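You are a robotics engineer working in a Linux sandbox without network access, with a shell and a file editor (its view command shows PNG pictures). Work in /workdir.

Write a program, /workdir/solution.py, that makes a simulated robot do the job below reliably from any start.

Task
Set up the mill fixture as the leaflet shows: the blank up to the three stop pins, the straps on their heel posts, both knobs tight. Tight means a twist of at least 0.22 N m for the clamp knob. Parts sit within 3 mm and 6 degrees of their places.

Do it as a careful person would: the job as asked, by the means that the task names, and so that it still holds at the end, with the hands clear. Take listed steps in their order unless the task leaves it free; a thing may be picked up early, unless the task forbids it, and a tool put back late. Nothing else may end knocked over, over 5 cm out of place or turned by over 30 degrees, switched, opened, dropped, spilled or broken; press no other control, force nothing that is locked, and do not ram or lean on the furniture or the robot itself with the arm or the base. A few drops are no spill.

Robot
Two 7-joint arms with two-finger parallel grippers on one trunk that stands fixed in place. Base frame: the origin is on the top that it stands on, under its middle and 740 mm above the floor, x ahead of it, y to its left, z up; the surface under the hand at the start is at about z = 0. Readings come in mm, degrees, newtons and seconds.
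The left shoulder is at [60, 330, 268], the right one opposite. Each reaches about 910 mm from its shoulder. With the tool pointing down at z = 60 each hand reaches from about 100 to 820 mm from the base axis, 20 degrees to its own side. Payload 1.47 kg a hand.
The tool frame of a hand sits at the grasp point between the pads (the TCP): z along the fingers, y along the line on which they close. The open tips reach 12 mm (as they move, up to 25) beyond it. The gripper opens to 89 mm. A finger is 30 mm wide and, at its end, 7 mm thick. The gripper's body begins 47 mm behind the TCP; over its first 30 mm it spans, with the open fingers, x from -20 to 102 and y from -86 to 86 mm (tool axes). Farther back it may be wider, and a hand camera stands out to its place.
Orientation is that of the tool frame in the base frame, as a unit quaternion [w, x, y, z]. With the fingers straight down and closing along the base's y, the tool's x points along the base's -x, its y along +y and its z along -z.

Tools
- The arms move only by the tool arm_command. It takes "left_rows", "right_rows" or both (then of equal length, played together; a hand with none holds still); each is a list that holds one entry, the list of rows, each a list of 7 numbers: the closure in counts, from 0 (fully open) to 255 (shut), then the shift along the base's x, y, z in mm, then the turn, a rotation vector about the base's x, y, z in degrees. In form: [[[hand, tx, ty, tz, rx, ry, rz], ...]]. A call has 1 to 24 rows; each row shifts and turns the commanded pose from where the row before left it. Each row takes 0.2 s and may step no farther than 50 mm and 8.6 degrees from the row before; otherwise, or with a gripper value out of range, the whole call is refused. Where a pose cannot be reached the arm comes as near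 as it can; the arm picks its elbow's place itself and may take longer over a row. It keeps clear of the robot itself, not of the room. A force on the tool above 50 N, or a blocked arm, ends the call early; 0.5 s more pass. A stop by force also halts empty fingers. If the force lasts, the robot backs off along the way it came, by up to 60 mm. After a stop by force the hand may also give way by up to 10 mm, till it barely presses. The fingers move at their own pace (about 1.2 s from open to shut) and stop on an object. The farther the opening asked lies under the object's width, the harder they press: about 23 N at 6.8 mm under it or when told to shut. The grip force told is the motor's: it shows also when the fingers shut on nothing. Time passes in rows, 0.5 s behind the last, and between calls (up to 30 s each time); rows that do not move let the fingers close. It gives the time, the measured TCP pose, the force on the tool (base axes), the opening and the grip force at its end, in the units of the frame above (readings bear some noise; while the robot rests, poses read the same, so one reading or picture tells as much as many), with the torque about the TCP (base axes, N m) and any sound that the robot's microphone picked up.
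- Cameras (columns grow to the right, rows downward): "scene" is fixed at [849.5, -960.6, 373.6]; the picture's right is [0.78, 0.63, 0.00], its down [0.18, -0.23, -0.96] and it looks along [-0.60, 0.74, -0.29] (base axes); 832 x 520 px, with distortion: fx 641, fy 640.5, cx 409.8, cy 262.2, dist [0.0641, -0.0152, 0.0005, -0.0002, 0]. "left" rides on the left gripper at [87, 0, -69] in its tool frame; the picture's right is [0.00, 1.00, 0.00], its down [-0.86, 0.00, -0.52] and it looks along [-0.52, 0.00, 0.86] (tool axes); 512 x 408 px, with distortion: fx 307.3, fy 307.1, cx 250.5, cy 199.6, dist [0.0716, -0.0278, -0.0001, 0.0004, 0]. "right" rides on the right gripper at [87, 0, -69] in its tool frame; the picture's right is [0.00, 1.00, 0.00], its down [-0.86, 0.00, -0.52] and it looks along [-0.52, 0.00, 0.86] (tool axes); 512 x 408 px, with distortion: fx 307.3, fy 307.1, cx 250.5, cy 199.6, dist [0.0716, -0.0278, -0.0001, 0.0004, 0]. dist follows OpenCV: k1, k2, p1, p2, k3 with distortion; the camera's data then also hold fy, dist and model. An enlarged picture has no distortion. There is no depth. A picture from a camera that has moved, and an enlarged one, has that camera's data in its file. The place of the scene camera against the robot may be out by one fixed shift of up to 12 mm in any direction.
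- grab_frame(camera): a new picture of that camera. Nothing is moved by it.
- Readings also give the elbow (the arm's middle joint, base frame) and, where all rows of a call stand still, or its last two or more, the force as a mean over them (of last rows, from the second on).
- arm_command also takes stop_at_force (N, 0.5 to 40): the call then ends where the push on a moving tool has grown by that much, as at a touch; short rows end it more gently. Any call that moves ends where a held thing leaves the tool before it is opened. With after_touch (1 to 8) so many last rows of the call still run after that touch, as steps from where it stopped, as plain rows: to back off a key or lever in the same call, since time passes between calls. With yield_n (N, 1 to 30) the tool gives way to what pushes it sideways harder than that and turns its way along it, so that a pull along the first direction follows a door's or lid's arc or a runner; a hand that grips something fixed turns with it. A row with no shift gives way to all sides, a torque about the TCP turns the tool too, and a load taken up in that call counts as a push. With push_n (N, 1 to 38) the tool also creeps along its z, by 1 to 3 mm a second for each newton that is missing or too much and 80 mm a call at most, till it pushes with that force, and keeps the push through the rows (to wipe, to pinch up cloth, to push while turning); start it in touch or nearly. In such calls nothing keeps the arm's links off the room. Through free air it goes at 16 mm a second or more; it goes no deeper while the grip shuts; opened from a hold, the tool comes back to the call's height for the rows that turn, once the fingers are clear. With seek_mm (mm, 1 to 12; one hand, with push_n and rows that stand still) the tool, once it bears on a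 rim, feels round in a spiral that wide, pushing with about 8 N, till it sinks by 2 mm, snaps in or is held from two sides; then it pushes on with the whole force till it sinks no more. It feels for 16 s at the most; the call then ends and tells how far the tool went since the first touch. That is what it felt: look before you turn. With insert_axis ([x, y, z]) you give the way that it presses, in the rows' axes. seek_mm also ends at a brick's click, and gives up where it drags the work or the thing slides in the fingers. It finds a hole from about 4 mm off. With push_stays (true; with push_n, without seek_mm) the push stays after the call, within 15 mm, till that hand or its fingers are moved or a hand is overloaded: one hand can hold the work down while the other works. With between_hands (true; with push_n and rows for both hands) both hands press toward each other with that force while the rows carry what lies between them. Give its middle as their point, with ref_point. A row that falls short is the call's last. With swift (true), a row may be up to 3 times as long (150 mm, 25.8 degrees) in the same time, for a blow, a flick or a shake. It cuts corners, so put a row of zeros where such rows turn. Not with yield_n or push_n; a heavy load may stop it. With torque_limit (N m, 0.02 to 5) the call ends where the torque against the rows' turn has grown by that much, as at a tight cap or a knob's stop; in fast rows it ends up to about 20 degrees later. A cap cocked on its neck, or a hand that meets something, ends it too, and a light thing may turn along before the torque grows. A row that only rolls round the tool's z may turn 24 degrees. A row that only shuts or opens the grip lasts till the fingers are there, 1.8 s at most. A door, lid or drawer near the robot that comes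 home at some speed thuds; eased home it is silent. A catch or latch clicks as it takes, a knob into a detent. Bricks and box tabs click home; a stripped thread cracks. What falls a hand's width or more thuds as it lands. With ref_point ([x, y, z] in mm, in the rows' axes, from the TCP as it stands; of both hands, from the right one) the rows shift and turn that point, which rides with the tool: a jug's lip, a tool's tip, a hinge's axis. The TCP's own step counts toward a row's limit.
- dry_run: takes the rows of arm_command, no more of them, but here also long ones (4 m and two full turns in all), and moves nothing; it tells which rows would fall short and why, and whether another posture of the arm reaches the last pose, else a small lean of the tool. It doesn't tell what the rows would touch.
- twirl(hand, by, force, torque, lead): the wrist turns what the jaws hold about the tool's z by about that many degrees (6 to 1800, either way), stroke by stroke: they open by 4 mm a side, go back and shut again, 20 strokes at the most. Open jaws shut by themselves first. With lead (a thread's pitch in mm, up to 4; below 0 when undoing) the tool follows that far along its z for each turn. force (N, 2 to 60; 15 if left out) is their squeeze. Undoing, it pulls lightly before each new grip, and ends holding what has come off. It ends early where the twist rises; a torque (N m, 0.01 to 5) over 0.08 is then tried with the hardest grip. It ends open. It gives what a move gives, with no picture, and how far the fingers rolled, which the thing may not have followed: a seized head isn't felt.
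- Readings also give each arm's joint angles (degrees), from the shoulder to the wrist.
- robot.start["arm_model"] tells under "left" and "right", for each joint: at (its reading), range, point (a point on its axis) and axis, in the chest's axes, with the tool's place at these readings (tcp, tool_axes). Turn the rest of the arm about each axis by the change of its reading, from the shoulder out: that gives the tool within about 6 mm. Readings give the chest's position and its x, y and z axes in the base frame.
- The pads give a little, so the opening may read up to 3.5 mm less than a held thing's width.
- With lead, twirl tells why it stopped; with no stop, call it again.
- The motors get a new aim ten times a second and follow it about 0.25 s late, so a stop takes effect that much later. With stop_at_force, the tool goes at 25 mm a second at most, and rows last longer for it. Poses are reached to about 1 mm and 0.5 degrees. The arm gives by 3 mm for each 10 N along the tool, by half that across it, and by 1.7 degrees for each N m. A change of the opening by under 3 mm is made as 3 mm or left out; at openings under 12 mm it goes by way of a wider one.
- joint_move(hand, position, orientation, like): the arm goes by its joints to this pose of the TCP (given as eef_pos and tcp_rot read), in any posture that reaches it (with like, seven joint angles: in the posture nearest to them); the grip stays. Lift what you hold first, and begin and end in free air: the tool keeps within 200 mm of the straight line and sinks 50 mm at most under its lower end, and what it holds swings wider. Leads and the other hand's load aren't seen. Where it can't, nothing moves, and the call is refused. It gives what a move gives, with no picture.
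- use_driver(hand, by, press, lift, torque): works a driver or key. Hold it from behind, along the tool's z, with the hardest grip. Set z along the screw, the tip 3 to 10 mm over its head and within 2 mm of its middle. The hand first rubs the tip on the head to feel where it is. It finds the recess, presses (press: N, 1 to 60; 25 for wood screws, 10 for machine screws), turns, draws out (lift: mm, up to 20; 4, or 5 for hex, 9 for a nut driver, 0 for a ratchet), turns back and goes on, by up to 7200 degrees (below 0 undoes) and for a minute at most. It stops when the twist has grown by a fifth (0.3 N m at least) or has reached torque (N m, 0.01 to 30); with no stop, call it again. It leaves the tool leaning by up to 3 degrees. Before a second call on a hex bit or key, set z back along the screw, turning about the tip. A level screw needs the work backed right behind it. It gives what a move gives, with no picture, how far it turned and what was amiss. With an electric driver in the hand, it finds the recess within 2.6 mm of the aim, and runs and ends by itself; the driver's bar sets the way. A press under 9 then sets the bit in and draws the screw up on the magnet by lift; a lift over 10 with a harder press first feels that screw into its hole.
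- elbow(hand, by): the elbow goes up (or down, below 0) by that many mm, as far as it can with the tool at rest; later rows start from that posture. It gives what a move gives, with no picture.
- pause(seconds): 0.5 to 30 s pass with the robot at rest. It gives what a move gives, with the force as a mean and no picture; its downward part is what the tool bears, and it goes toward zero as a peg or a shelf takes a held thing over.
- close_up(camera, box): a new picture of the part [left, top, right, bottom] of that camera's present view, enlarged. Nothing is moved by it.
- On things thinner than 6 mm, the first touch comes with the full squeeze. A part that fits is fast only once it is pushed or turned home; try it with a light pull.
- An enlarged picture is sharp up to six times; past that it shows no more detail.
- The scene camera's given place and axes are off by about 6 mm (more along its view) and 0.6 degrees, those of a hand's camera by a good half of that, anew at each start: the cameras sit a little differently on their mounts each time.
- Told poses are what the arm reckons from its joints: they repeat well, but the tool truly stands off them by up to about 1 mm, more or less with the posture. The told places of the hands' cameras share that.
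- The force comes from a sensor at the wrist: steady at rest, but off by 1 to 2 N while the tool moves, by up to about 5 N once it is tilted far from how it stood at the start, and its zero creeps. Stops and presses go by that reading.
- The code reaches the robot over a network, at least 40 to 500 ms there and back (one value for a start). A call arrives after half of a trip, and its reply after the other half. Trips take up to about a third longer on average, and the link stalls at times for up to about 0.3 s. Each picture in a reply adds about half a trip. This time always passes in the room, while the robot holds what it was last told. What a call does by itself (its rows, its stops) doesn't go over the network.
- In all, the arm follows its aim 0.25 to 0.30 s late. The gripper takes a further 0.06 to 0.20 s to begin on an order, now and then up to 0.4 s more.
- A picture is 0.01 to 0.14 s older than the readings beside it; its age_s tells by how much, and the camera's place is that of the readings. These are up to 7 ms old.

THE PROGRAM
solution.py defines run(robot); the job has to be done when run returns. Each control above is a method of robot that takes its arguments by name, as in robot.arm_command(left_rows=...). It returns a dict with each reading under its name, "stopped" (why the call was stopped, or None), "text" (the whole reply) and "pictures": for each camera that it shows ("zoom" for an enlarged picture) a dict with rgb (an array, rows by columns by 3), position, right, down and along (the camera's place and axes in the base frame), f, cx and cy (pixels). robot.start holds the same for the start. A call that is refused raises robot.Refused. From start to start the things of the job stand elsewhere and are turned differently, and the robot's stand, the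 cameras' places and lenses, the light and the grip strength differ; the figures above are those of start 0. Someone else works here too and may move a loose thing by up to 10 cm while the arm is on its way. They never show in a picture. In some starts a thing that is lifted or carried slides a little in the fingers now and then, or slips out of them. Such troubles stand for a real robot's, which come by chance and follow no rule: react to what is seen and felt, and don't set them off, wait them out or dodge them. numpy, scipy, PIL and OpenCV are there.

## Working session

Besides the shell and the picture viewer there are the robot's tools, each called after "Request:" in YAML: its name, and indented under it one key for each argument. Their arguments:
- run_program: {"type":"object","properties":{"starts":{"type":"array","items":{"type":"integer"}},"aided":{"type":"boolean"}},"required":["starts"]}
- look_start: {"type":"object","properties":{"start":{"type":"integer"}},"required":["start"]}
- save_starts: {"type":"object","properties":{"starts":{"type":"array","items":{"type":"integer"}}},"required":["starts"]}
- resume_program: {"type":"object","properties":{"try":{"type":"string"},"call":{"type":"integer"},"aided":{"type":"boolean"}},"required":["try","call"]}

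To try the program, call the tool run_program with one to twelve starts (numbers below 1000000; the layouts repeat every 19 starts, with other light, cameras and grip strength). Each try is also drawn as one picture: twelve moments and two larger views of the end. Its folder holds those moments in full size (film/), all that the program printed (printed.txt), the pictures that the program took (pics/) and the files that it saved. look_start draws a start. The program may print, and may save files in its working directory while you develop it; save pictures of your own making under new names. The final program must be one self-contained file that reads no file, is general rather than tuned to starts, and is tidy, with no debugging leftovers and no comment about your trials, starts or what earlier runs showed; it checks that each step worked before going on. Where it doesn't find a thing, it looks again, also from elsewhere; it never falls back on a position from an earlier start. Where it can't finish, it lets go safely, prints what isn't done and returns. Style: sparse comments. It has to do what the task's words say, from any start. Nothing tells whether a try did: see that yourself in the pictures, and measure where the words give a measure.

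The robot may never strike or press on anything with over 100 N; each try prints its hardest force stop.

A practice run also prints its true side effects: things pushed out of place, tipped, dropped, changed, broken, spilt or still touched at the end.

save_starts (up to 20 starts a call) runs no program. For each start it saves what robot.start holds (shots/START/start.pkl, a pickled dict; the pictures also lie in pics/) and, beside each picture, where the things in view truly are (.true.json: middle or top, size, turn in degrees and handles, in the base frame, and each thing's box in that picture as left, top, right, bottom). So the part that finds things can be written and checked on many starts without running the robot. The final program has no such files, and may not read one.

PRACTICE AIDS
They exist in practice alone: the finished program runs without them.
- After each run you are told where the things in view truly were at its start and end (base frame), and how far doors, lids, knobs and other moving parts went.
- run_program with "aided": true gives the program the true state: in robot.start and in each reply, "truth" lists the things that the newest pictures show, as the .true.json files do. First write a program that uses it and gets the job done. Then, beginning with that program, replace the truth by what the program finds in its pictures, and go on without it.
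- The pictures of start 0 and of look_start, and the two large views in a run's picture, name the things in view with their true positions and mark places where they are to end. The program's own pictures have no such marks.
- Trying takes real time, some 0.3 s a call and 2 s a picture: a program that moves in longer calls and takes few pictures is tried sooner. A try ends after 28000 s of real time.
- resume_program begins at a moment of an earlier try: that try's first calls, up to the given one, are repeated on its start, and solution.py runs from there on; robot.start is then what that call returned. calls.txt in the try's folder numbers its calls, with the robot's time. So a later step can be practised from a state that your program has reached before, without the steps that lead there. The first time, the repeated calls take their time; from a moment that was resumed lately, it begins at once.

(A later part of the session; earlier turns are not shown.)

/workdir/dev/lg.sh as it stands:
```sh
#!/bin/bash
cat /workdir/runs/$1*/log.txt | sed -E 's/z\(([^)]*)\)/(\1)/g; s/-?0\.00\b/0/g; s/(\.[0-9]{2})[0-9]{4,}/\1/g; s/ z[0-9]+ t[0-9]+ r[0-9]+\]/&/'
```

Request:
run_program:
  starts: [105,106,107,108,109,110,111,112,113,117,120,121]

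```text
start 105: the program ran to its end; ended at 1355 s after 639 calls; force stops 0; side effects: none; picture: runs/029_start105/film.png
truly, at the start (base frame, mm): stop pin middle [369.0, -14.0, 16.0], turned -145.0 degrees; stop pin middle [275.0, 261.0, 16.0], turned -162.0 degrees; stop pin middle [195.0, 313.0, 16.0], turned -73.0 degrees; heel post middle [588.0, 407.0, 23.0], turned 34.0 degrees; heel post middle [174.0, 79.0, 23.0], turned -116.0 degrees; aluminium blank middle [429.0, 325.0, 13.0], turned -146.0 degrees; strap clamp middle [66.0, 175.0, 5.0], turned -100.0 degrees; strap clamp middle [85.0, -146.0, 5.0], turned -152.0 degrees; height puck middle [223.0, 173.0, 19.0], turned 28.0 degrees; clamp knob middle [187.0, -79.0, 12.0], turned 20.0 degrees; clamp knob middle [112.0, -43.0, 12.0], turned -178.0 degrees; fixture leaflet middle [567.0, -57.0, 133.0], turned -136.0 degrees; pin rack middle [494.0, 228.0, 11.0], turned -135.0 degrees
truly, at the end (base frame, mm): stop pin middle [309.0, 75.0, 23.0], turned -158.0 degrees; stop pin middle [278.0, 44.0, 23.0], turned 0.0 degrees; heel post middle [339.0, 144.0, 30.0], turned 64.0 degrees; heel post middle [210.0, 15.0, 30.0], turned 156.0 degrees; aluminium blank middle [275.0, 79.0, 33.0], turned 45.0 degrees; strap clamp middle [228.0, 32.0, 50.0], turned -135.0 degrees; strap clamp middle [321.0, 126.0, 50.0], turned 45.0 degrees; height puck middle [219.0, 83.0, 23.0], turned -91.0 degrees; clamp knob middle [229.0, 33.0, 66.0], turned -81.0 degrees; clamp knob middle [319.0, 125.0, 66.0], turned 136.0 degrees; pin rack middle [494.0, 228.0, 11.0], turned -135.0 degrees; fixture leaflet middle [567.0, -57.0, 133.0], turned -136.0 degrees
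blank: the blank is no longer there
strap 2: the strap is not in the fingers
The fixture is set up.

start 106: the program ran to its end; ended at 1335 s after 766 calls; force stops 0; side effects: none; picture: runs/029_start106/film.png
truly, at the start (base frame, mm): stop pin middle [490.0, 154.0, 16.0], turned 159.0 degrees; stop pin middle [411.0, 130.0, 16.0], turned -68.0 degrees; stop pin middle [398.0, 345.0, 16.0], turned 45.0 degrees; heel post middle [484.0, 394.0, 23.0], turned 58.0 degrees; heel post middle [366.0, 29.0, 23.0], turned -109.0 degrees; aluminium blank middle [339.0, 295.0, 13.0], turned 33.0 degrees; strap clamp middle [121.0, -2.0, 5.0], turned -74.0 degrees; strap clamp middle [51.0, -55.0, 5.0], turned 50.0 degrees; height puck middle [358.0, 387.0, 19.0], turned -12.0 degrees; clamp knob middle [117.0, 97.0, 12.0], turned 125.0 degrees; clamp knob middle [346.0, -42.0, 12.0], turned -24.0 degrees; fixture leaflet middle [520.0, -80.0, 133.0], turned -131.0 degrees; pin rack middle [494.0, 228.0, 11.0], turned -135.0 degrees
truly, at the end (base frame, mm): stop pin middle [309.0, 75.0, 23.0], turned 90.0 degrees; stop pin middle [278.0, 44.0, 23.0], turned 68.0 degrees; stop pin middle [308.0, 113.0, 23.0], turned -90.0 degrees; heel post middle [210.0, 15.0, 30.0], turned -90.0 degrees; heel post middle [339.0, 144.0, 30.0], turned 55.0 degrees; aluminium blank middle [275.0, 79.0, 33.0], turned -135.0 degrees; strap clamp middle [344.0, 121.0, 44.0], turned 43.0 degrees; strap clamp middle [322.0, 126.0, 50.0], turned 45.0 degrees; height puck middle [358.0, 387.0, 19.0], turned -12.0 degrees; clamp knob middle [117.0, 97.0, 12.0], turned 125.0 degrees; clamp knob middle [346.0, -42.0, 12.0], turned -24.0 degrees; pin rack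 middle [494.0, 228.0, 11.0], turned -135.0 degrees; fixture leaflet middle [520.0, -80.0, 133.0], turned -131.0 degrees
strap 1: the strap is not seen in its place
strap 2: the fingers met something beside the strap
strap 2: the fingers met something beside the strap
the strap cannot be taken where it lies
Not done: strap 2, knob 1, knob 2, height puck

start 107: the program ran to its end; ended at 2899 s after 1332 calls; force stops 1, the hardest at 145 N; side effects: none; picture: runs/029_start107/film.png
truly, at the start (base frame, mm): stop pin middle [345.0, 304.0, 16.0], turned 24.0 degrees; stop pin middle [402.0, 22.0, 16.0], turned 84.0 degrees; stop pin middle [548.0, 188.0, 16.0], turned 142.0 degrees; heel post middle [315.0, 371.0, 23.0], turned -118.0 degrees; heel post middle [685.0, 163.0, 23.0], turned -174.0 degrees; aluminium blank middle [575.0, 484.0, 13.0], turned -10.0 degrees; strap clamp middle [194.0, -89.0, 5.0], turned 29.0 degrees; strap clamp middle [172.0, -192.0, 5.0], turned -176.0 degrees; height puck middle [459.0, 299.0, 19.0], turned -120.0 degrees; clamp knob middle [244.0, 294.0, 12.0], turned 128.0 degrees; clamp knob middle [148.0, 79.0, 12.0], turned 149.0 degrees; fixture leaflet middle [556.0, -82.0, 133.0], turned -130.0 degrees; pin rack middle [564.0, 298.0, 11.0], turned -135.0 degrees
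truly, at the end (base frame, mm): stop pin middle [349.0, 115.0, 23.0], turned -22.0 degrees; stop pin middle [379.0, 184.0, 23.0], turned 22.0 degrees; heel post middle [281.0, 85.0, 30.0], turned -153.0 degrees; heel post middle [409.0, 214.0, 30.0], turned -158.0 degrees; aluminium blank middle [346.0, 150.0, 33.0], turned -135.0 degrees; strap clamp middle [391.0, 196.0, 50.0], turned 45.0 degrees; strap clamp middle [186.0, -45.0, 5.0], turned 49.0 degrees; height puck middle [459.0, 299.0, 19.0], turned -120.0 degrees; clamp knob middle [244.0, 294.0, 12.0], turned 128.0 degrees; clamp knob middle [148.0, 79.0, 12.0], turned 149.0 degrees; fixture leaflet middle [556.0, -82.0, 133.0], turned -130.0 degrees; spares carton middle [161.0, -557.0, 30.0], turned -137.0 degrees
strap 1: the strap is not in the fingers
strap 1: the strap does not go home
strap 1: the strap does not go home
strap 1: the strap is not in the fingers
strap 1: the strap does not go home
strap 1: the strap does not go home
strap 1: the strap does not go home
strap 1: the strap does not go home
strap 1: the strap met something on its way down
strap 1: the strap does not go home
gave up on the strap 1
Not done: strap 1, strap 2, knob 1, knob 2, height puck

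start 108: the program ran to its end; ended at 1312 s after 628 calls; force stops 0; side effects: none; picture: runs/029_start108/film.png
truly, at the start (base frame, mm): stop pin middle [163.0, 458.0, 16.0], turned -123.0 degrees; stop pin middle [148.0, 97.0, 16.0], turned 58.0 degrees; stop pin middle [360.0, 264.0, 16.0], turned -162.0 degrees; heel post middle [62.0, 181.0, 23.0], turned 88.0 degrees; aluminium blank middle [347.0, 89.0, 13.0], turned -132.0 degrees; strap clamp middle [315.0, -334.0, 5.0], turned -53.0 degrees; strap clamp middle [183.0, -338.0, 5.0], turned -61.0 degrees; height puck middle [178.0, 229.0, 19.0], turned 44.0 degrees; clamp knob middle [211.0, -194.0, 12.0], turned 160.0 degrees; clamp knob middle [329.0, -174.0, 12.0], turned -107.0 degrees; fixture leaflet middle [517.0, 148.0, 133.0], turned -90.0 degrees; pin rack middle [288.0, 310.0, 11.0], turned -90.0 degrees
truly, at the end (base frame, mm): stop pin middle [266.0, 28.0, 23.0], turned -45.0 degrees; stop pin middle [266.0, 72.0, 23.0], turned 90.0 degrees; stop pin middle [238.0, 98.0, 23.0], turned 45.0 degrees; heel post middle [238.0, 141.0, 30.0], turned -135.0 degrees; heel post middle [238.0, -41.0, 30.0], turned -34.0 degrees; aluminium blank middle [239.0, 51.0, 33.0], turned -90.0 degrees; strap clamp middle [238.0, 116.0, 50.0], turned 90.0 degrees; strap clamp middle [239.0, -16.0, 50.0], turned -90.0 degrees; height puck middle [196.0, 14.0, 23.0], turned -151.0 degrees; clamp knob middle [237.0, 114.0, 66.0], turned -174.0 degrees; clamp knob middle [238.0, -15.0, 66.0], turned -109.0 degrees; fixture leaflet middle [517.0, 148.0, 133.0], turned -90.0 degrees; pin rack middle [288.0, 310.0, 11.0], turned -90.0 degrees
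strap 2: the arm found no way to the strap
knob 2: the knob is no longer there
The fixture is set up.

start 109: the program ran to its end; ended at 1618 s after 617 calls; force stops 0; side effects: none; picture: runs/029_start109/film.png
truly, at the start (base frame, mm): stop pin middle [132.0, 219.0, 16.0], turned 75.0 degrees; stop pin middle [118.0, -107.0, 16.0], turned 30.0 degrees; stop pin middle [293.0, 31.0, 16.0], turned -164.0 degrees; heel post middle [320.0, -38.0, 23.0], turned -17.0 degrees; heel post middle [218.0, -251.0, 23.0], turned 144.0 degrees; aluminium blank middle [-125.0, 21.0, 13.0], turned 0.0 degrees; strap clamp middle [404.0, -366.0, 5.0], turned 4.0 degrees; strap clamp middle [636.0, -308.0, 5.0], turned 34.0 degrees; height puck middle [156.0, 165.0, 19.0], turned 95.0 degrees; clamp knob middle [433.0, -138.0, 12.0], turned 101.0 degrees; clamp knob middle [246.0, -374.0, 12.0], turned -96.0 degrees; fixture leaflet middle [536.0, -1.0, 133.0], turned -48.0 degrees; pin rack middle [126.0, 69.0, 11.0], turned -45.0 degrees
truly, at the end (base frame, mm): stop pin middle [241.0, -116.0, 23.0], turned -158.0 degrees; heel post middle [339.0, -214.0, 30.0], turned -1.0 degrees; heel post middle [210.0, -86.0, 30.0], turned -5.0 degrees; aluminium blank middle [274.0, -149.0, 32.0], turned 135.0 degrees; strap clamp middle [321.0, -196.0, 50.0], turned -45.0 degrees; strap clamp middle [228.0, -103.0, 50.0], turned 135.0 degrees; height puck middle [270.0, -205.0, 23.0], turned 97.0 degrees; clamp knob middle [320.0, -194.0, 66.0], turned 77.0 degrees; fixture leaflet middle [536.0, -1.0, 133.0], turned -48.0 degrees; pin rack middle [126.0, 69.0, 11.0], turned -45.0 degrees
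blank: the arm found no way to the blank
blank: the arm found no way to the blank
The fixture is set up.

start 110: the program ran to its end; ended at 1243 s after 648 calls; force stops 0; side effects: none; picture: runs/029_start110/film.png
truly, at the start (base frame, mm): stop pin middle [363.0, 261.0, 16.0], turned -166.0 degrees; stop pin middle [335.0, 164.0, 16.0], turned 92.0 degrees; stop pin middle [103.0, 202.0, 16.0], turned -167.0 degrees; heel post middle [416.0, 494.0, 23.0], turned 164.0 degrees; heel post middle [317.0, 601.0, 23.0], turned -91.0 degrees; aluminium blank middle [114.0, 464.0, 13.0], turned 40.0 degrees; strap clamp middle [42.0, 122.0, 5.0], turned -16.0 degrees; strap clamp middle [113.0, -167.0, 5.0], turned 99.0 degrees; height puck middle [407.0, 181.0, 19.0], turned 96.0 degrees; clamp knob middle [344.0, 93.0, 12.0], turned -12.0 degrees; clamp knob middle [123.0, 68.0, 12.0], turned 162.0 degrees; fixture leaflet middle [534.0, 115.0, 133.0], turned -91.0 degrees; pin rack middle [288.0, 410.0, 11.0], turned -90.0 degrees
truly, at the end (base frame, mm): stop pin middle [266.0, 172.0, 23.0], turned -113.0 degrees; stop pin middle [266.0, 128.0, 23.0], turned 0.0 degrees; heel post middle [238.0, 59.0, 30.0], turned 44.0 degrees; heel post middle [238.0, 241.0, 30.0], turned -45.0 degrees; aluminium blank middle [239.0, 151.0, 33.0], turned -90.0 degrees; strap clamp middle [239.0, 217.0, 50.0], turned 90.0 degrees; strap clamp middle [238.0, 84.0, 50.0], turned -90.0 degrees; height puck middle [196.0, 114.0, 23.0], turned -69.0 degrees; clamp knob middle [239.0, 85.0, 66.0], turned -32.0 degrees; clamp knob middle [238.0, 213.0, 66.0], turned -103.0 degrees; fixture leaflet middle [534.0, 115.0, 133.0], turned -91.0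 degrees; pin rack middle [288.0, 410.0, 11.0], turned -90.0 degrees
The fixture is set up.

start 111: the program ran to its end; ended at 1354 s after 588 calls; force stops 0; side effects: none; picture: runs/029_start111/film.png
truly, at the start (base frame, mm): stop pin middle [660.0, 597.0, 16.0], turned -13.0 degrees; stop pin middle [480.0, 442.0, 16.0], turned 38.0 degrees; stop pin middle [701.0, 331.0, 16.0], turned -7.0 degrees; heel post middle [535.0, 355.0, 23.0], turned 25.0 degrees; heel post middle [385.0, 42.0, 23.0], turned -64.0 degrees; aluminium blank middle [527.0, 180.0, 13.0], turned 77.0 degrees; strap clamp middle [192.0, 220.0, 5.0], turned -57.0 degrees; strap clamp middle [156.0, 150.0, 5.0], turned -50.0 degrees; height puck middle [713.0, 487.0, 19.0], turned -86.0 degrees; clamp knob middle [385.0, 351.0, 12.0], turned -92.0 degrees; clamp knob middle [233.0, 23.0, 12.0], turned 65.0 degrees; fixture leaflet middle [654.0, 38.0, 133.0], turned -126.0 degrees; pin rack middle [635.0, 369.0, 11.0], turned -135.0 degrees
truly, at the end (base frame, mm): stop pin middle [420.0, 186.0, 23.0], turned -45.0 degrees; stop pin middle [449.0, 254.0, 23.0], turned -112.0 degrees; stop pin middle [451.0, 217.0, 23.0], turned -90.0 degrees; heel post middle [351.0, 156.0, 30.0], turned -94.0 degrees; heel post middle [480.0, 285.0, 30.0], turned 25.0 degrees; aluminium blank middle [417.0, 221.0, 33.0], turned -135.0 degrees; strap clamp middle [369.0, 175.0, 50.0], turned -135.0 degrees; strap clamp middle [462.0, 267.0, 50.0], turned 45.0 degrees; height puck middle [361.0, 224.0, 23.0], turned -145.0 degrees; clamp knob middle [460.0, 265.0, 66.0], turned -156.0 degrees; clamp knob middle [371.0, 176.0, 66.0], turned 61.0 degrees; fixture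 leaflet middle [654.0, 38.0, 133.0], turned -126.0 degrees; pin rack middle [635.0, 369.0, 11.0], turned -135.0 degrees
blank: the blank is no longer there
The fixture is set up.

start 112: the program ran to its end; ended at 1553 s after 809 calls; force stops 0; side effects: none; picture: runs/029_start112/film.png
truly, at the start (base frame, mm): stop pin middle [436.0, 513.0, 16.0], turned 158.0 degrees; stop pin middle [220.0, 202.0, 16.0], turned -4.0 degrees; stop pin middle [624.0, 351.0, 16.0], turned -47.0 degrees; heel post middle [375.0, 241.0, 23.0], turned 153.0 degrees; heel post middle [632.0, 298.0, 23.0], turned 158.0 degrees; aluminium blank middle [219.0, 271.0, 13.0], turned -131.0 degrees; strap clamp middle [137.0, -112.0, 5.0], turned 30.0 degrees; strap clamp middle [148.0, -271.0, 5.0], turned 43.0 degrees; height puck middle [568.0, 213.0, 19.0], turned 126.0 degrees; clamp knob middle [133.0, 104.0, 12.0], turned -44.0 degrees; clamp knob middle [137.0, -197.0, 12.0], turned 66.0 degrees; fixture leaflet middle [546.0, -61.0, 133.0], turned -126.0 degrees; pin rack middle [494.0, 228.0, 11.0], turned -135.0 degrees
truly, at the end (base frame, mm): stop pin middle [278.0, 44.0, 23.0], turned 131.0 degrees; stop pin middle [308.0, 113.0, 23.0], turned 135.0 degrees; stop pin middle [310.0, 75.0, 23.0], turned -135.0 degrees; heel post middle [339.0, 144.0, 30.0], turned 136.0 degrees; heel post middle [210.0, 15.0, 30.0], turned 90.0 degrees; aluminium blank middle [275.0, 79.0, 33.0], turned -135.0 degrees; strap clamp middle [321.0, 126.0, 50.0], turned 45.0 degrees; strap clamp middle [227.0, 33.0, 50.0], turned -133.0 degrees; height puck middle [219.0, 84.0, 23.0], turned -160.0 degrees; clamp knob middle [229.0, 33.0, 66.0], turned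 -75.0 degrees; clamp knob middle [320.0, 123.0, 66.0], turned -78.0 degrees; pin rack middle [494.0, 228.0, 11.0], turned -135.0 degrees; fixture leaflet middle [546.0, -61.0, 133.0], turned -126.0 degrees
heel post 2: the post is not in the fingers
heel post 2: the post is not in the fingers
strap 2: the strap cannot be brought to its place
there is no room to set the strap down
there is no room to set the strap down
there is no room to set the strap down
there is no room to set the strap down
knob 2: the knob is no longer there
The fixture is set up.

start 113: the program ran to its end; ended at 1242 s after 609 calls; force stops 0; side effects: none; picture: runs/029_start113/film.png
truly, at the start (base frame, mm): stop pin middle [689.0, 431.0, 16.0], turned 95.0 degrees; stop pin middle [501.0, 406.0, 16.0], turned 42.0 degrees; stop pin middle [512.0, 505.0, 16.0], turned 123.0 degrees; heel post middle [495.0, 173.0, 23.0], turned 16.0 degrees; heel post middle [463.0, 97.0, 23.0], turned 160.0 degrees; aluminium blank middle [724.0, 319.0, 13.0], turned 82.0 degrees; strap clamp middle [300.0, -53.0, 5.0], turned -119.0 degrees; strap clamp middle [222.0, 22.0, 5.0], turned -15.0 degrees; height puck middle [280.0, 216.0, 19.0], turned 111.0 degrees; clamp knob middle [423.0, 63.0, 12.0], turned 63.0 degrees; clamp knob middle [248.0, 296.0, 12.0], turned 53.0 degrees; fixture leaflet middle [522.0, -105.0, 133.0], turned -128.0 degrees; pin rack middle [564.0, 298.0, 11.0], turned -135.0 degrees
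truly, at the end (base frame, mm): stop pin middle [380.0, 146.0, 23.0], turned -22.0 degrees; stop pin middle [379.0, 184.0, 23.0], turned -112.0 degrees; stop pin middle [349.0, 115.0, 23.0], turned 112.0 degrees; heel post middle [281.0, 86.0, 30.0], turned -162.0 degrees; heel post middle [410.0, 214.0, 30.0], turned 161.0 degrees; aluminium blank middle [346.0, 150.0, 33.0], turned 45.0 degrees; strap clamp middle [392.0, 196.0, 50.0], turned 45.0 degrees; strap clamp middle [299.0, 104.0, 50.0], turned -135.0 degrees; height puck middle [290.0, 154.0, 23.0], turned 172.0 degrees; clamp knob middle [391.0, 196.0, 66.0], turned 63.0 degrees; clamp knob middle [301.0, 105.0, 66.0], turned -5.0 degrees; fixture leaflet middle [522.0, -105.0, 133.0], turned -128.0 degrees; pin rack middle [564.0, 298.0, 11.0], turned -135.0 degrees
The fixture is set up.

start 117: the program ran to its end; ended at 1231 s after 624 calls; force stops 0; side effects: none; picture: runs/029_start117/film.png
truly, at the start (base frame, mm): stop pin middle [388.0, 466.0, 16.0], turned -43.0 degrees; stop pin middle [500.0, 360.0, 7.0], turned 137.0 degrees; stop pin middle [446.0, 494.0, 16.0], turned 123.0 degrees; heel post middle [699.0, 266.0, 23.0], turned 154.0 degrees; heel post middle [725.0, 594.0, 23.0], turned -81.0 degrees; aluminium blank middle [751.0, 501.0, 13.0], turned -70.0 degrees; strap clamp middle [233.0, -65.0, 5.0], turned 52.0 degrees; strap clamp middle [345.0, 359.0, 5.0], turned 45.0 degrees; height puck middle [536.0, 434.0, 19.0], turned -16.0 degrees; clamp knob middle [482.0, 390.0, 12.0], turned 47.0 degrees; clamp knob middle [192.0, 128.0, 12.0], turned 43.0 degrees; fixture leaflet middle [531.0, -2.0, 133.0], turned -127.0 degrees
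truly, at the end (base frame, mm): stop pin middle [451.0, 217.0, 23.0], turned -158.0 degrees; stop pin middle [420.0, 186.0, 23.0], turned -127.0 degrees; stop pin middle [449.0, 254.0, 23.0], turned -45.0 degrees; heel post middle [480.0, 285.0, 30.0], turned -160.0 degrees; heel post middle [352.0, 156.0, 30.0], turned 129.0 degrees; aluminium blank middle [417.0, 221.0, 33.0], turned 44.0 degrees; strap clamp middle [462.0, 268.0, 50.0], turned 45.0 degrees; strap clamp middle [369.0, 174.0, 50.0], turned -135.0 degrees; height puck middle [360.0, 225.0, 23.0], turned 104.0 degrees; clamp knob middle [372.0, 175.0, 66.0], turned -14.0 degrees; clamp knob middle [462.0, 266.0, 66.0], turned -12.0 degrees; fixture leaflet middle [531.0, -2.0, 133.0], turned -127.0 degrees; pin rack middle [635.0, 369.0, 11.0], turned -135.0 degrees
The fixture is set up.

start 120: the program ran to its end; ended at 2077 s after 920 calls; force stops 0; side effects: none; picture: runs/029_start120/film.png
truly, at the start (base frame, mm): stop pin middle [610.0, 244.0, 16.0], turned 158.0 degrees; stop pin middle [537.0, 433.0, 16.0], turned -74.0 degrees; stop pin middle [477.0, 517.0, 16.0], turned 21.0 degrees; heel post middle [505.0, 482.0, 23.0], turned -115.0 degrees; heel post middle [335.0, 559.0, 23.0], turned 120.0 degrees; aluminium blank middle [242.0, 476.0, 13.0], turned 2.0 degrees; strap clamp middle [186.0, 93.0, 5.0], turned 129.0 degrees; strap clamp middle [139.0, -140.0, 5.0], turned 169.0 degrees; height puck middle [697.0, 388.0, 19.0], turned -83.0 degrees; clamp knob middle [229.0, 321.0, 12.0], turned 122.0 degrees; clamp knob middle [90.0, -36.0, 12.0], turned -159.0 degrees; fixture leaflet middle [461.0, 54.0, 133.0], turned -137.0 degrees; pin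 rack middle [564.0, 369.0, 11.0], turned -135.0 degrees
truly, at the end (base frame, mm): stop pin middle [349.0, 186.0, 23.0], turned 112.0 degrees; stop pin middle [379.0, 254.0, 23.0], turned 135.0 degrees; stop pin middle [380.0, 217.0, 23.0], turned 68.0 degrees; heel post middle [409.0, 285.0, 30.0], turned -88.0 degrees; heel post middle [281.0, 156.0, 30.0], turned -61.0 degrees; aluminium blank middle [346.0, 221.0, 33.0], turned 45.0 degrees; strap clamp middle [391.0, 267.0, 50.0], turned 44.0 degrees; strap clamp middle [299.0, 175.0, 50.0], turned -135.0 degrees; height puck middle [290.0, 225.0, 23.0], turned 37.0 degrees; clamp knob middle [299.0, 176.0, 66.0], turned 140.0 degrees; clamp knob middle [389.0, 265.0, 66.0], turned -156.0 degrees; fixture leaflet middle [461.0, 54.0, 133.0], turned -137.0 degrees; pin rack middle [564.0, 369.0, 11.0], turned -135.0 degrees
strap 2: the strap is not in the fingers
strap 2: the strap is no longer there
strap 2: the strap is no longer there
strap 2: the strap is no longer there
strap 2: the strap is no longer there
strap 2: the strap is no longer there
strap 2: the strap is no longer there
strap 2: the strap cannot be brought to its place
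strap 2: the strap is no longer there
strap 2: the strap cannot be brought to its place
there is no room to set the strap down
there is no room to set the strap down
there is no room to set the strap down
there is no room to set the strap down
The fixture is set up.

start 121: the program ran to its end; ended at 1463 s after 692 calls; force stops 0; side effects: none; picture: runs/029_start121/film.png
truly, at the start (base frame, mm): stop pin middle [317.0, 285.0, 16.0], turned 93.0 degrees; stop pin middle [464.0, 362.0, 16.0], turned -142.0 degrees; stop pin middle [561.0, 239.0, 7.0], turned 49.0 degrees; heel post middle [583.0, 442.0, 23.0], turned 15.0 degrees; heel post middle [681.0, 386.0, 9.0], turned -135.0 degrees; aluminium blank middle [718.0, 577.0, 13.0], turned -37.0 degrees; strap clamp middle [294.0, 34.0, 5.0], turned -111.0 degrees; strap clamp middle [233.0, 275.0, 5.0], turned 83.0 degrees; height puck middle [711.0, 436.0, 19.0], turned 13.0 degrees; clamp knob middle [191.0, 42.0, 12.0], turned -103.0 degrees; clamp knob middle [163.0, -26.0, 12.0], turned -56.0 degrees; fixture leaflet middle [534.0, -23.0, 133.0], turned -129.0 degrees
truly, at the end (base frame, mm): stop pin middle [449.0, 254.0, 23.0], turned -102.0 degrees; stop pin middle [451.0, 217.0, 23.0], turned 68.0 degrees; stop pin middle [420.0, 186.0, 23.0], turned 135.0 degrees; heel post middle [480.0, 285.0, 30.0], turned 46.0 degrees; heel post middle [352.0, 156.0, 30.0], turned 76.0 degrees; aluminium blank middle [417.0, 220.0, 33.0], turned 45.0 degrees; strap clamp middle [463.0, 267.0, 50.0], turned 45.0 degrees; strap clamp middle [369.0, 175.0, 50.0], turned -135.0 degrees; height puck middle [361.0, 225.0, 23.0], turned 134.0 degrees; clamp knob middle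 [461.0, 265.0, 66.0], turned -77.0 degrees; clamp knob middle [372.0, 175.0, 66.0], turned -6.0 degrees; fixture leaflet middle [534.0, -23.0, 133.0], turned -129.0 degrees; pin rack middle [699.0, 299.0, 11.0], turned -136.0 degrees
blank: the blank is no longer there
The fixture is set up.
```

```bash
cd /workdir; dev/lg.sh 029_start107 | awk '/search \(strap\)/,0' | grep -v "locate" | cut -c1-210 | head -100
```

```text
[310 z91 t552 r815] search (strap) -> None
[318 z91 t568 r828]   posture left [ 51.   2.  22. 132.  -1.  46. 102.] like [ 73.   2.  -1. 132.   0.  46. 102.] from [29, 4, -1, 121, 0, 55, 81] other [0, -50, 0, 132, 0, 98, 0]
[320 z92 t569 r830] refit strap<192.6 -88.2 0.0 y29.4 (0 0 1.00)> moved 0.7 True
[322 z93 t575 r835] refit strap<193.6 -88.6 0.0 y29.4 (0 0 1.00)> moved 1.0 True
[332 z94 t589 r850] take st2<192.2 -87.7 26.9 y29.1 (0 0 -1.00)> st4<390.4 197.4 71.3 y45.1 (0 0 -1.00)> -> None
[335 z95 t592 r856]    regard <-1.3 -0.5 29.1 y0.5 (0.08 -0.02 -1.00)> 0.34 <-1.2 -0.4 32.4 y-0.5 (0.03 0 -1.00)> 0.70
[337 z96 t594 r859]    regard <-1.2 -0.4 32.5 y-0.6 (0.03 0 -1.00)> 0.70 <-1.1 -0.4 32.4 y-0.5 (0.03 0 -1.00)> 0.70
[339 z97 t598 r864]    regard <-1.2 -0.3 32.7 y-0.6 (0.03 0 -1.00)> 0.73 <-1.4 -0.3 32.8 y-0.7 (0.03 0 -1.00)> 0.75
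[340 z98 t598 r865]    plate False <-0.3 1.6 0.1 y0.5 (0 0 1.00)> 0.89
[345 z98 t607 r876]   stopped arm_command stopped in row 14 (left hand): touch
[345 z98 t607 r876] press <391.3 196.8 44.5 y45.6 (0 0 1.00)> 19.48 TROUBLE the strap is not in the fingers
[345 z98 t607 r876] fill strap 1 TROUBLE the strap is not in the fingers
[345 z98 t607 r876] PRINT strap 1: the strap is not in the fingers
[346 z98 t608 r878]   stopped arm_command stopped in row 3 (left hand): the force on the tool passed its limit at 145 N (the readings are from after the stop)
[347 z99 t608 r879]    plate False <1.4 -0.4 0.0 y-0.3 (0 0 1.00)> 0.78
[347 z99 t608 r879] offset blank <17.2 -0.4 -0.0 y1.6 (0 0 1.00)> 0.63
[352 z100 t615 r886]    plate False <-0.1 -0.7 -0.3 y0.1 (0 0 1.00)> 0.74
[352 z100 t615 r887] offset blank <-0.4 0.8 0.0 y-0.2 (0 0 1.00)> 0.70
[355 z101 t622 r892]    plate False <-1.0 0.6 0.1 y-0.1 (0 0 1.00)> 0.70
[355 z101 t622 r892] offset blank <-0.4 0.7 0.0 y0.0 (0 0 1.00)> 0.80
[355 z101 t622 r892] fill blank -> True
[359 z103 t625 r899] identify View strap [410.7 202.7   5. ] 30.52 -> (<394.6 194.0 19.3 y44.8 (0 0 1.00)>, 0.40)
[360 z104 t625 r902] identify View strap [372.7 165.1   5. ] 30.52 -> (<346.3 183.0 56.3 y45.5 (0.71 -0.70 0)>, 0.47)
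[361 z105 t625 r905] identify View strap [250.  118.2   5. ] 30.52 -> (<270.7 142.7 31.3 y-134.4 (-0.71 0.70 0)>, 0.49)
[362 z106 t625 r910] identify View strap [321.4 118.3   5. ] 30.52 -> (<344.9 165.3 56.3 y-133.0 (-0.73 0.68 0)>, 0.44)
[366 z108 t638 r922] identify View strap [348.2 188.9   5. ] 30.52 -> (<364.3 164.0 56.3 y-134.6 (-0.71 0.70 0)>, 0.36)
[367 z109 t638 r926] identify View strap [402.6 235.    5. ] 30.52 -> (<413.5 234.3 31.3 y135.5 (0.70 0.71 0)>, 0.45)
[368 z110 t638 r929] identify View strap [436.6 189.2   5. ] 30.52 -> (<438.4 210.0 31.3 y135.5 (0.70 0.71 0)>, 0.52)
[369 z111 t638 r932] identify View strap [296.1  55.    5. ] 30.52 -> (<300.1 62.4 31.3 y-44.3 (-0.70 -0.72 0)>, 0.46)
[377 z114 t656 r948] identify View strap [367.4 211.    5. ] 30.52 -> (<375.1 162.4 56.3 y91.0 (1.00 0.02 0)>, 0.23)
[378 z115 t656 r952] identify View strap [288.7  55.5   5. ] 30.52 -> (<288.3 54.5 31.3 y-44.5 (-0.70 -0.71 0)>, 0.52)
[379 z116 t656 r955] identify View strap [319.9 150.3   5. ] 30.52 -> (<317.9 131.2 56.3 y-49.2 (-0.76 -0.65 0)>, 0.26)
[383 z118 t668 r966] identify View strap [431.3 229.7   5. ] 30.52 -> (<388.6 211.0 31.3 y46.5 (0.73 -0.69 0)>, 0.49)
[384 z119 t668 r970] identify View strap [391. 183.   5.] 30.52 -> (<336.8 176.2 56.3 y45.1 (0.71 -0.71 0)>, 0.40)
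[385 z120 t668 r975] identify View strap [334.5 134.6   5. ] 30.52 -> (<332.1 152.5 44.3 y-134.6 (0 0 1.00)>, 0.52)
[420 z130 t732 r1034] identify View strap [-187.3  -45.6    5. ] 30.52 -> (<-170.6 -42.2 12.0 y-112.1 (-0.93 0.38 0)>, 0.39)
[470 z144 t821 r1118] identify View strap [407.5 229.9   5. ] 30.52 -> (<392.5 206.3 19.3 y46.6 (0 0 1.00)>, 0.51)
[471 z145 t821 r1124] identify View strap [369.8 190.8   5. ] 30.52 -> (<392.5 206.3 19.3 y46.7 (0 0 1.00)>, 0.49)
[472 z146 t821 r1127] identify View strap [248.6 115.    5. ] 30.52 -> (<272.9 138.5 31.3 y-134.9 (-0.71 0.71 0)>, 0.46)
[473 z147 t821 r1130] identify View strap [292.   53.8   5. ] 30.52 -> (<313.5 51.8 31.3 y44.7 (0.70 -0.71 0)>, 0.37)
[474 z148 t821 r1134] identify View strap [310.  182.9   5. ] 30.52 -> (<326.4 192.1 31.3 y-134.9 (-0.71 0.71 0)>, 0.44)
[481 z151 t841 r1145] identify View strap [293.1  57.4   5. ] 30.52 -> (<270.3 40.1 12.0 y134.9 (0.71 0.71 0)>, 0.45)
[489 z154 t853 r1157] identify View strap [431.6 179.1   5. ] 30.52 -> (<457.9 156.4 12.0 y-134.6 (-0.71 0.70 0)>, 0.36)
[516 z161 t902 r1196] identify View strap [319.  145.2   5. ] 30.52 -> (<317.7 130.8 56.3 y-50.0 (-0.77 -0.64 0)>, 0.32)
[521 z163 t910 r1204] identify View strap [431.4 203.8   5. ] 30.52 -> (<387.1 217.6 31.3 y46.5 (0.73 -0.69 0)>, 0.48)
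[522 z164 t910 r1208] identify View strap [379.3 168.1   5. ] 30.52 -> (<327.5 188.3 56.3 y45.4 (0.71 -0.70 0)>, 0)
[537 z168 t936 r1230] identify View strap [429.2 174.5   5. ] 30.52 -> (<466.3 165.3 12.0 y-134.6 (-0.71 0.70 0)>, 0.34)
[558 z173 t970 r1259] search (strap) -> None
[568 z174 t990 r1275] refit strap<171.4 -191.8 0.0 y-175.4 (0 0 1.00)> moved 0.5 True
[570 z175 t995 r1279] refit strap<172.1 -191.9 0.0 y-175.4 (0 0 1.00)> moved 0.7 True
[580 z176 t1009 r1292] take st2<171.3 -191.3 26.9 y4.2 (0 0 -1.00)> st35<390.9 196.8 71.2 y-134.6 (0 0 -1.00)> -> None
[584 z177 t1016 r1304]    regard <-0.3 -0.2 27.5 y179.7 (0.02 0.01 -1.00)> 0.74 <-1.3 -0.1 28.5 y179.9 (0.03 0.01 -1.00)> 0.78
[586 z178 t1019 r1308]    regard <-0.1 -0.2 27.2 y179.5 (0.02 0 -1.00)> 0.73 <-0.9 -0.1 28.0 y179.8 (0.03 0 -1.00)> 0.76
[587 z179 t1019 r1310]    plate False <0.2 1.0 0.1 y0.1 (0 0 1.00)> 0.88
[592 z179 t1029 r1324]   stopped arm_command stopped in row 15 (left hand): touch
[592 z179 t1029 r1324] press <391.5 196.0 44.4 y45.4 (0 0 1.00)> 19.39 -> 10.09
[593 z179 t1046 r1375]   text arm_command left_mean force: [0.44, 1.04, 6.77] | left_gripper_width: 23.9 | right_mean force: [-0.36, 0.02, -0.73] | right_gripper_width: 88.8 | the left tool went since the first
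[593 z179 t1046 r1375] feel -> None
[594 z179 t1048 r1381]   stopped arm_command stopped in row 5 (left hand): touch
[594 z179 t1048 r1381] press <391.5 196.0 44.4 y45.4 (0 0 1.00)> 19.39 12 -> 8.59
[596 z180 t1050 r1385]    regard <-0.8 -0.1 27.1 y179.9 (0.06 0.01 -1.00)> 0.76 <-0.1 -0.2 26.4 y179.5 (0.05 0 -1.00)> 0.74
[597 z181 t1050 r1386]    plate False <-0.0 -0.2 -0.0 y-0.0 (0 0 1.00)> 0.90
[602 z181 t1060 r1398]   stopped arm_command stopped in row 16 (left hand): touch
[602 z181 t1060 r1398] press <391.4 196.1 44.4 y45.4 (0 0 1.00)> 19.36 -> 8.72
[603 z181 t1077 r1447]   text arm_command left_mean force: [1.33, 1.02, 6.83] | left_gripper_width: 23.9 | right_mean force: [-0.42, 0.02, -0.76] | right_gripper_width: 88.8 | the left tool went since the first
[603 z181 t1077 r1447] feel -> None
[604 z181 t1079 r1451]   stopped arm_command stopped in row 6 (left hand): touch
[604 z181 t1079 r1451] press <391.4 196.1 44.4 y45.4 (0 0 1.00)> 19.36 12 -> 8.02
[606 z182 t1081 r1455]    regard <-0.5 -0.0 26.4 y179.8 (0.04 0 -1.00)> 0.76 <-0.7 -0.0 26.5 y179.8 (0.04 0 -1.00)> 0.76
[607 z183 t1081 r1456]    plate False <-0.2 0.2 -0.1 y0.0 (0 0 1.00)> 0.90
[612 z183 t1092 r1466]   stopped arm_command stopped in row 17 (left hand): touch
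[612 z183 t1092 r1466] press <391.6 196.1 44.3 y45.4 (0 0 1.00)> 19.26 -> 7.91
[613 z183 t1109 r1513]   text arm_command left_mean force: [1.35, 0.76, 6.63] | left_gripper_width: 23.9 | right_mean force: [-0.48, 0.11, -0.8] | right_gripper_width: 88.8 | the left tool went since the first 
[613 z183 t1109 r1513] feel -> None
[614 z183 t1111 r1520]   stopped arm_command stopped in row 6 (left hand): touch
[614 z183 t1111 r1520] press <391.6 196.1 44.3 y45.4 (0 0 1.00)> 19.26 12 -> 7.41
[614 z183 t1111 r1520] fill strap 1 TROUBLE the strap does not go home
[614 z183 t1111 r1520] PRINT strap 1: the strap does not go home
[620 z184 t1120 r1535]    regard <0.4 -0.3 28.5 y179.5 (0.03 0 -1.00)> 0.50 <-1.1 -0.4 31.2 y179.6 (0.04 0.01 -1.00)> 0.71
[623 z185 t1125 r1542]    regard <-1.1 -0.2 31.2 y179.7 (0.05 0.01 -1.00)> 0.80 <-1.2 -0.2 31.3 y179.7 (0.05 0.01 -1.00)> 0.80
[625 z185 t1133 r1552] press <293.9 -81.1 0.0 y35.0 (0 0 1.00)> 0 -> -1.27
[626 z185 t1134 r1553] set_down arr(24, 4, 4) -> None
[626 z185 t1134 r1553] put_aside -> None
[628 z186 t1136 r1555]    plate False <2.1 -1.7 1.5 y-0.3 (0 0 1.00)> 0.73
[628 z186 t1136 r1555] offset blank <-0.8 2.3 0.0 y-4.3 (0 0 1.00)> 0.69
[632 z187 t1142 r1559]    plate False <-2.5 0.1 -1.8 y0.3 (0 0 1.00)> 0.70
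[632 z187 t1142 r1560] offset blank <-0.6 0.6 0.0 y0.0 (0 0 1.00)> 0.82
[635 z188 t1148 r1565]    plate False <0.5 0.2 0.2 y0.1 (0 0 1.00)> 0.73
[635 z188 t1148 r1565] offset blank <-0.4 0.6 0.0 y-0.1 (0 0 1.00)> 0.81
[635 z188 t1148 r1565] fill blank -> True
[644 z190 t1169 r1582]   posture left [ -25.    1.  -23.   99.   20.  100. -138.] like [ -47.    1.    0.  100.   19.  100. -137.] from [-8, -4, -5, 105, 20, 98, -134] other [0, -50, 0, 132, 0, 98, 0]
[710 z208 t1276 r1674] identify View strap [405.7 230.9   5. ] 30.52 -> (<389.7 203.7 31.1 y-134.5 (-0.71 0.70 0)>, 0.63)
[710 z208 t1276 r1674] search (strap) -> None
[714 z209 t1285 r1680] refit strap<293.1 -80.5 0.0 y34.5 (0 0 1.00)> moved 1.3 True
[716 z210 t1290 r1683] refit strap<292.8 -80.7 0.0 y34.6 (0 0 1.00)> moved 0.3 True
[726 z211 t1304 r1696] take st3<294.2 -81.1 26.9 y34.8 (0 0 -1.00)> st3<390.3 197.2 71.1 y45.5 (0 0 -1.00)> -> None
[730 z212 t1309 r1703]    regard <-0.6 -0.7 27.4 y0.2 (0.01 0 -1.00)> 0.74 <-1.6 -0.6 28.4 y-0.2 (0.02 0 -1.00)> 0.78
[732 z213 t1312 r1707]    regard <-0.8 -0.6 27.6 y-0.0 (0.01 0 -1.00)> 0.80 <-1.4 -0.6 28.3 y-0.2 (0.02 0 -1.00)> 0.81
[733 z214 t1312 r1708]    plate False <-0.2 -0.5 -0.2 y-0.3 (0 0 1.00)> 0.89
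[738 z214 t1323 r1720]   stopped arm_command stopped in row 17 (right hand): touch
```

```bash
cd /workdir; sed -n '340,350p' runs/029_start107/calls.txt | cut -c1-400; ls runs/029_start107/pics | sed -n '185,215p' | tr '\n' ' '; cat dev/show.py
```

```text
340 598.2 s close_up
341 599.7 s arm_command
342 601.0 s arm_command
343 602.3 s arm_command
344 603.6 s arm_command
345 607.1 s arm_command
346 608.3 s arm_command
347 608.5 s close_up
348 610.1 s arm_command
349 612.2 s arm_command
350 613.5 s joint_move
1223_zoom.json 1223_zoom.png 1225_zoom.json 1225_zoom.png 1226_zoom.json 1226_zoom.png 1239_zoom.json 1239_zoom.png 1244_zoom.json 1244_zoom.png 1248_zoom.json 1248_zoom.png 124_zoom.json 124_zoom.png 1256_zoom.json 1256_zoom.png 1258_zoom.json 1258_zoom.png 1266_zoom.json 1266_zoom.png 126_zoom.json 126_zoom.png 1271_zoom.json 1271_zoom.png 1281_zoom.json 1281_zoom.png 1283_zoom.json 1283_zoom.png 1291_zoom.json 1291_zoom.png 1296_zoom.json exec(open('/workdir/dev/offline.py').read())
z=zooms(sys.argv[1]); idx=[int(a)-1 for a in sys.argv[3:]]
mont([label(np.ascontiguousarray(pic(z[i])['rgb']),i+1) for i in idx],int(sys.argv[2]))
```

```bash
cd /workdir; python3 dev/show.py runs/029_start107 3 95 97 98 99 100 101; ls runs/029_start107/film | head -20
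```

```text
00_0s.png
01_57s.png
02_143s.png
03_252s.png
04_392s.png
05_607s.png
06_935s.png
07_1169s.png
08_1446s.png
09_1788s.png
10_2512s.png
11_2899s.png
```

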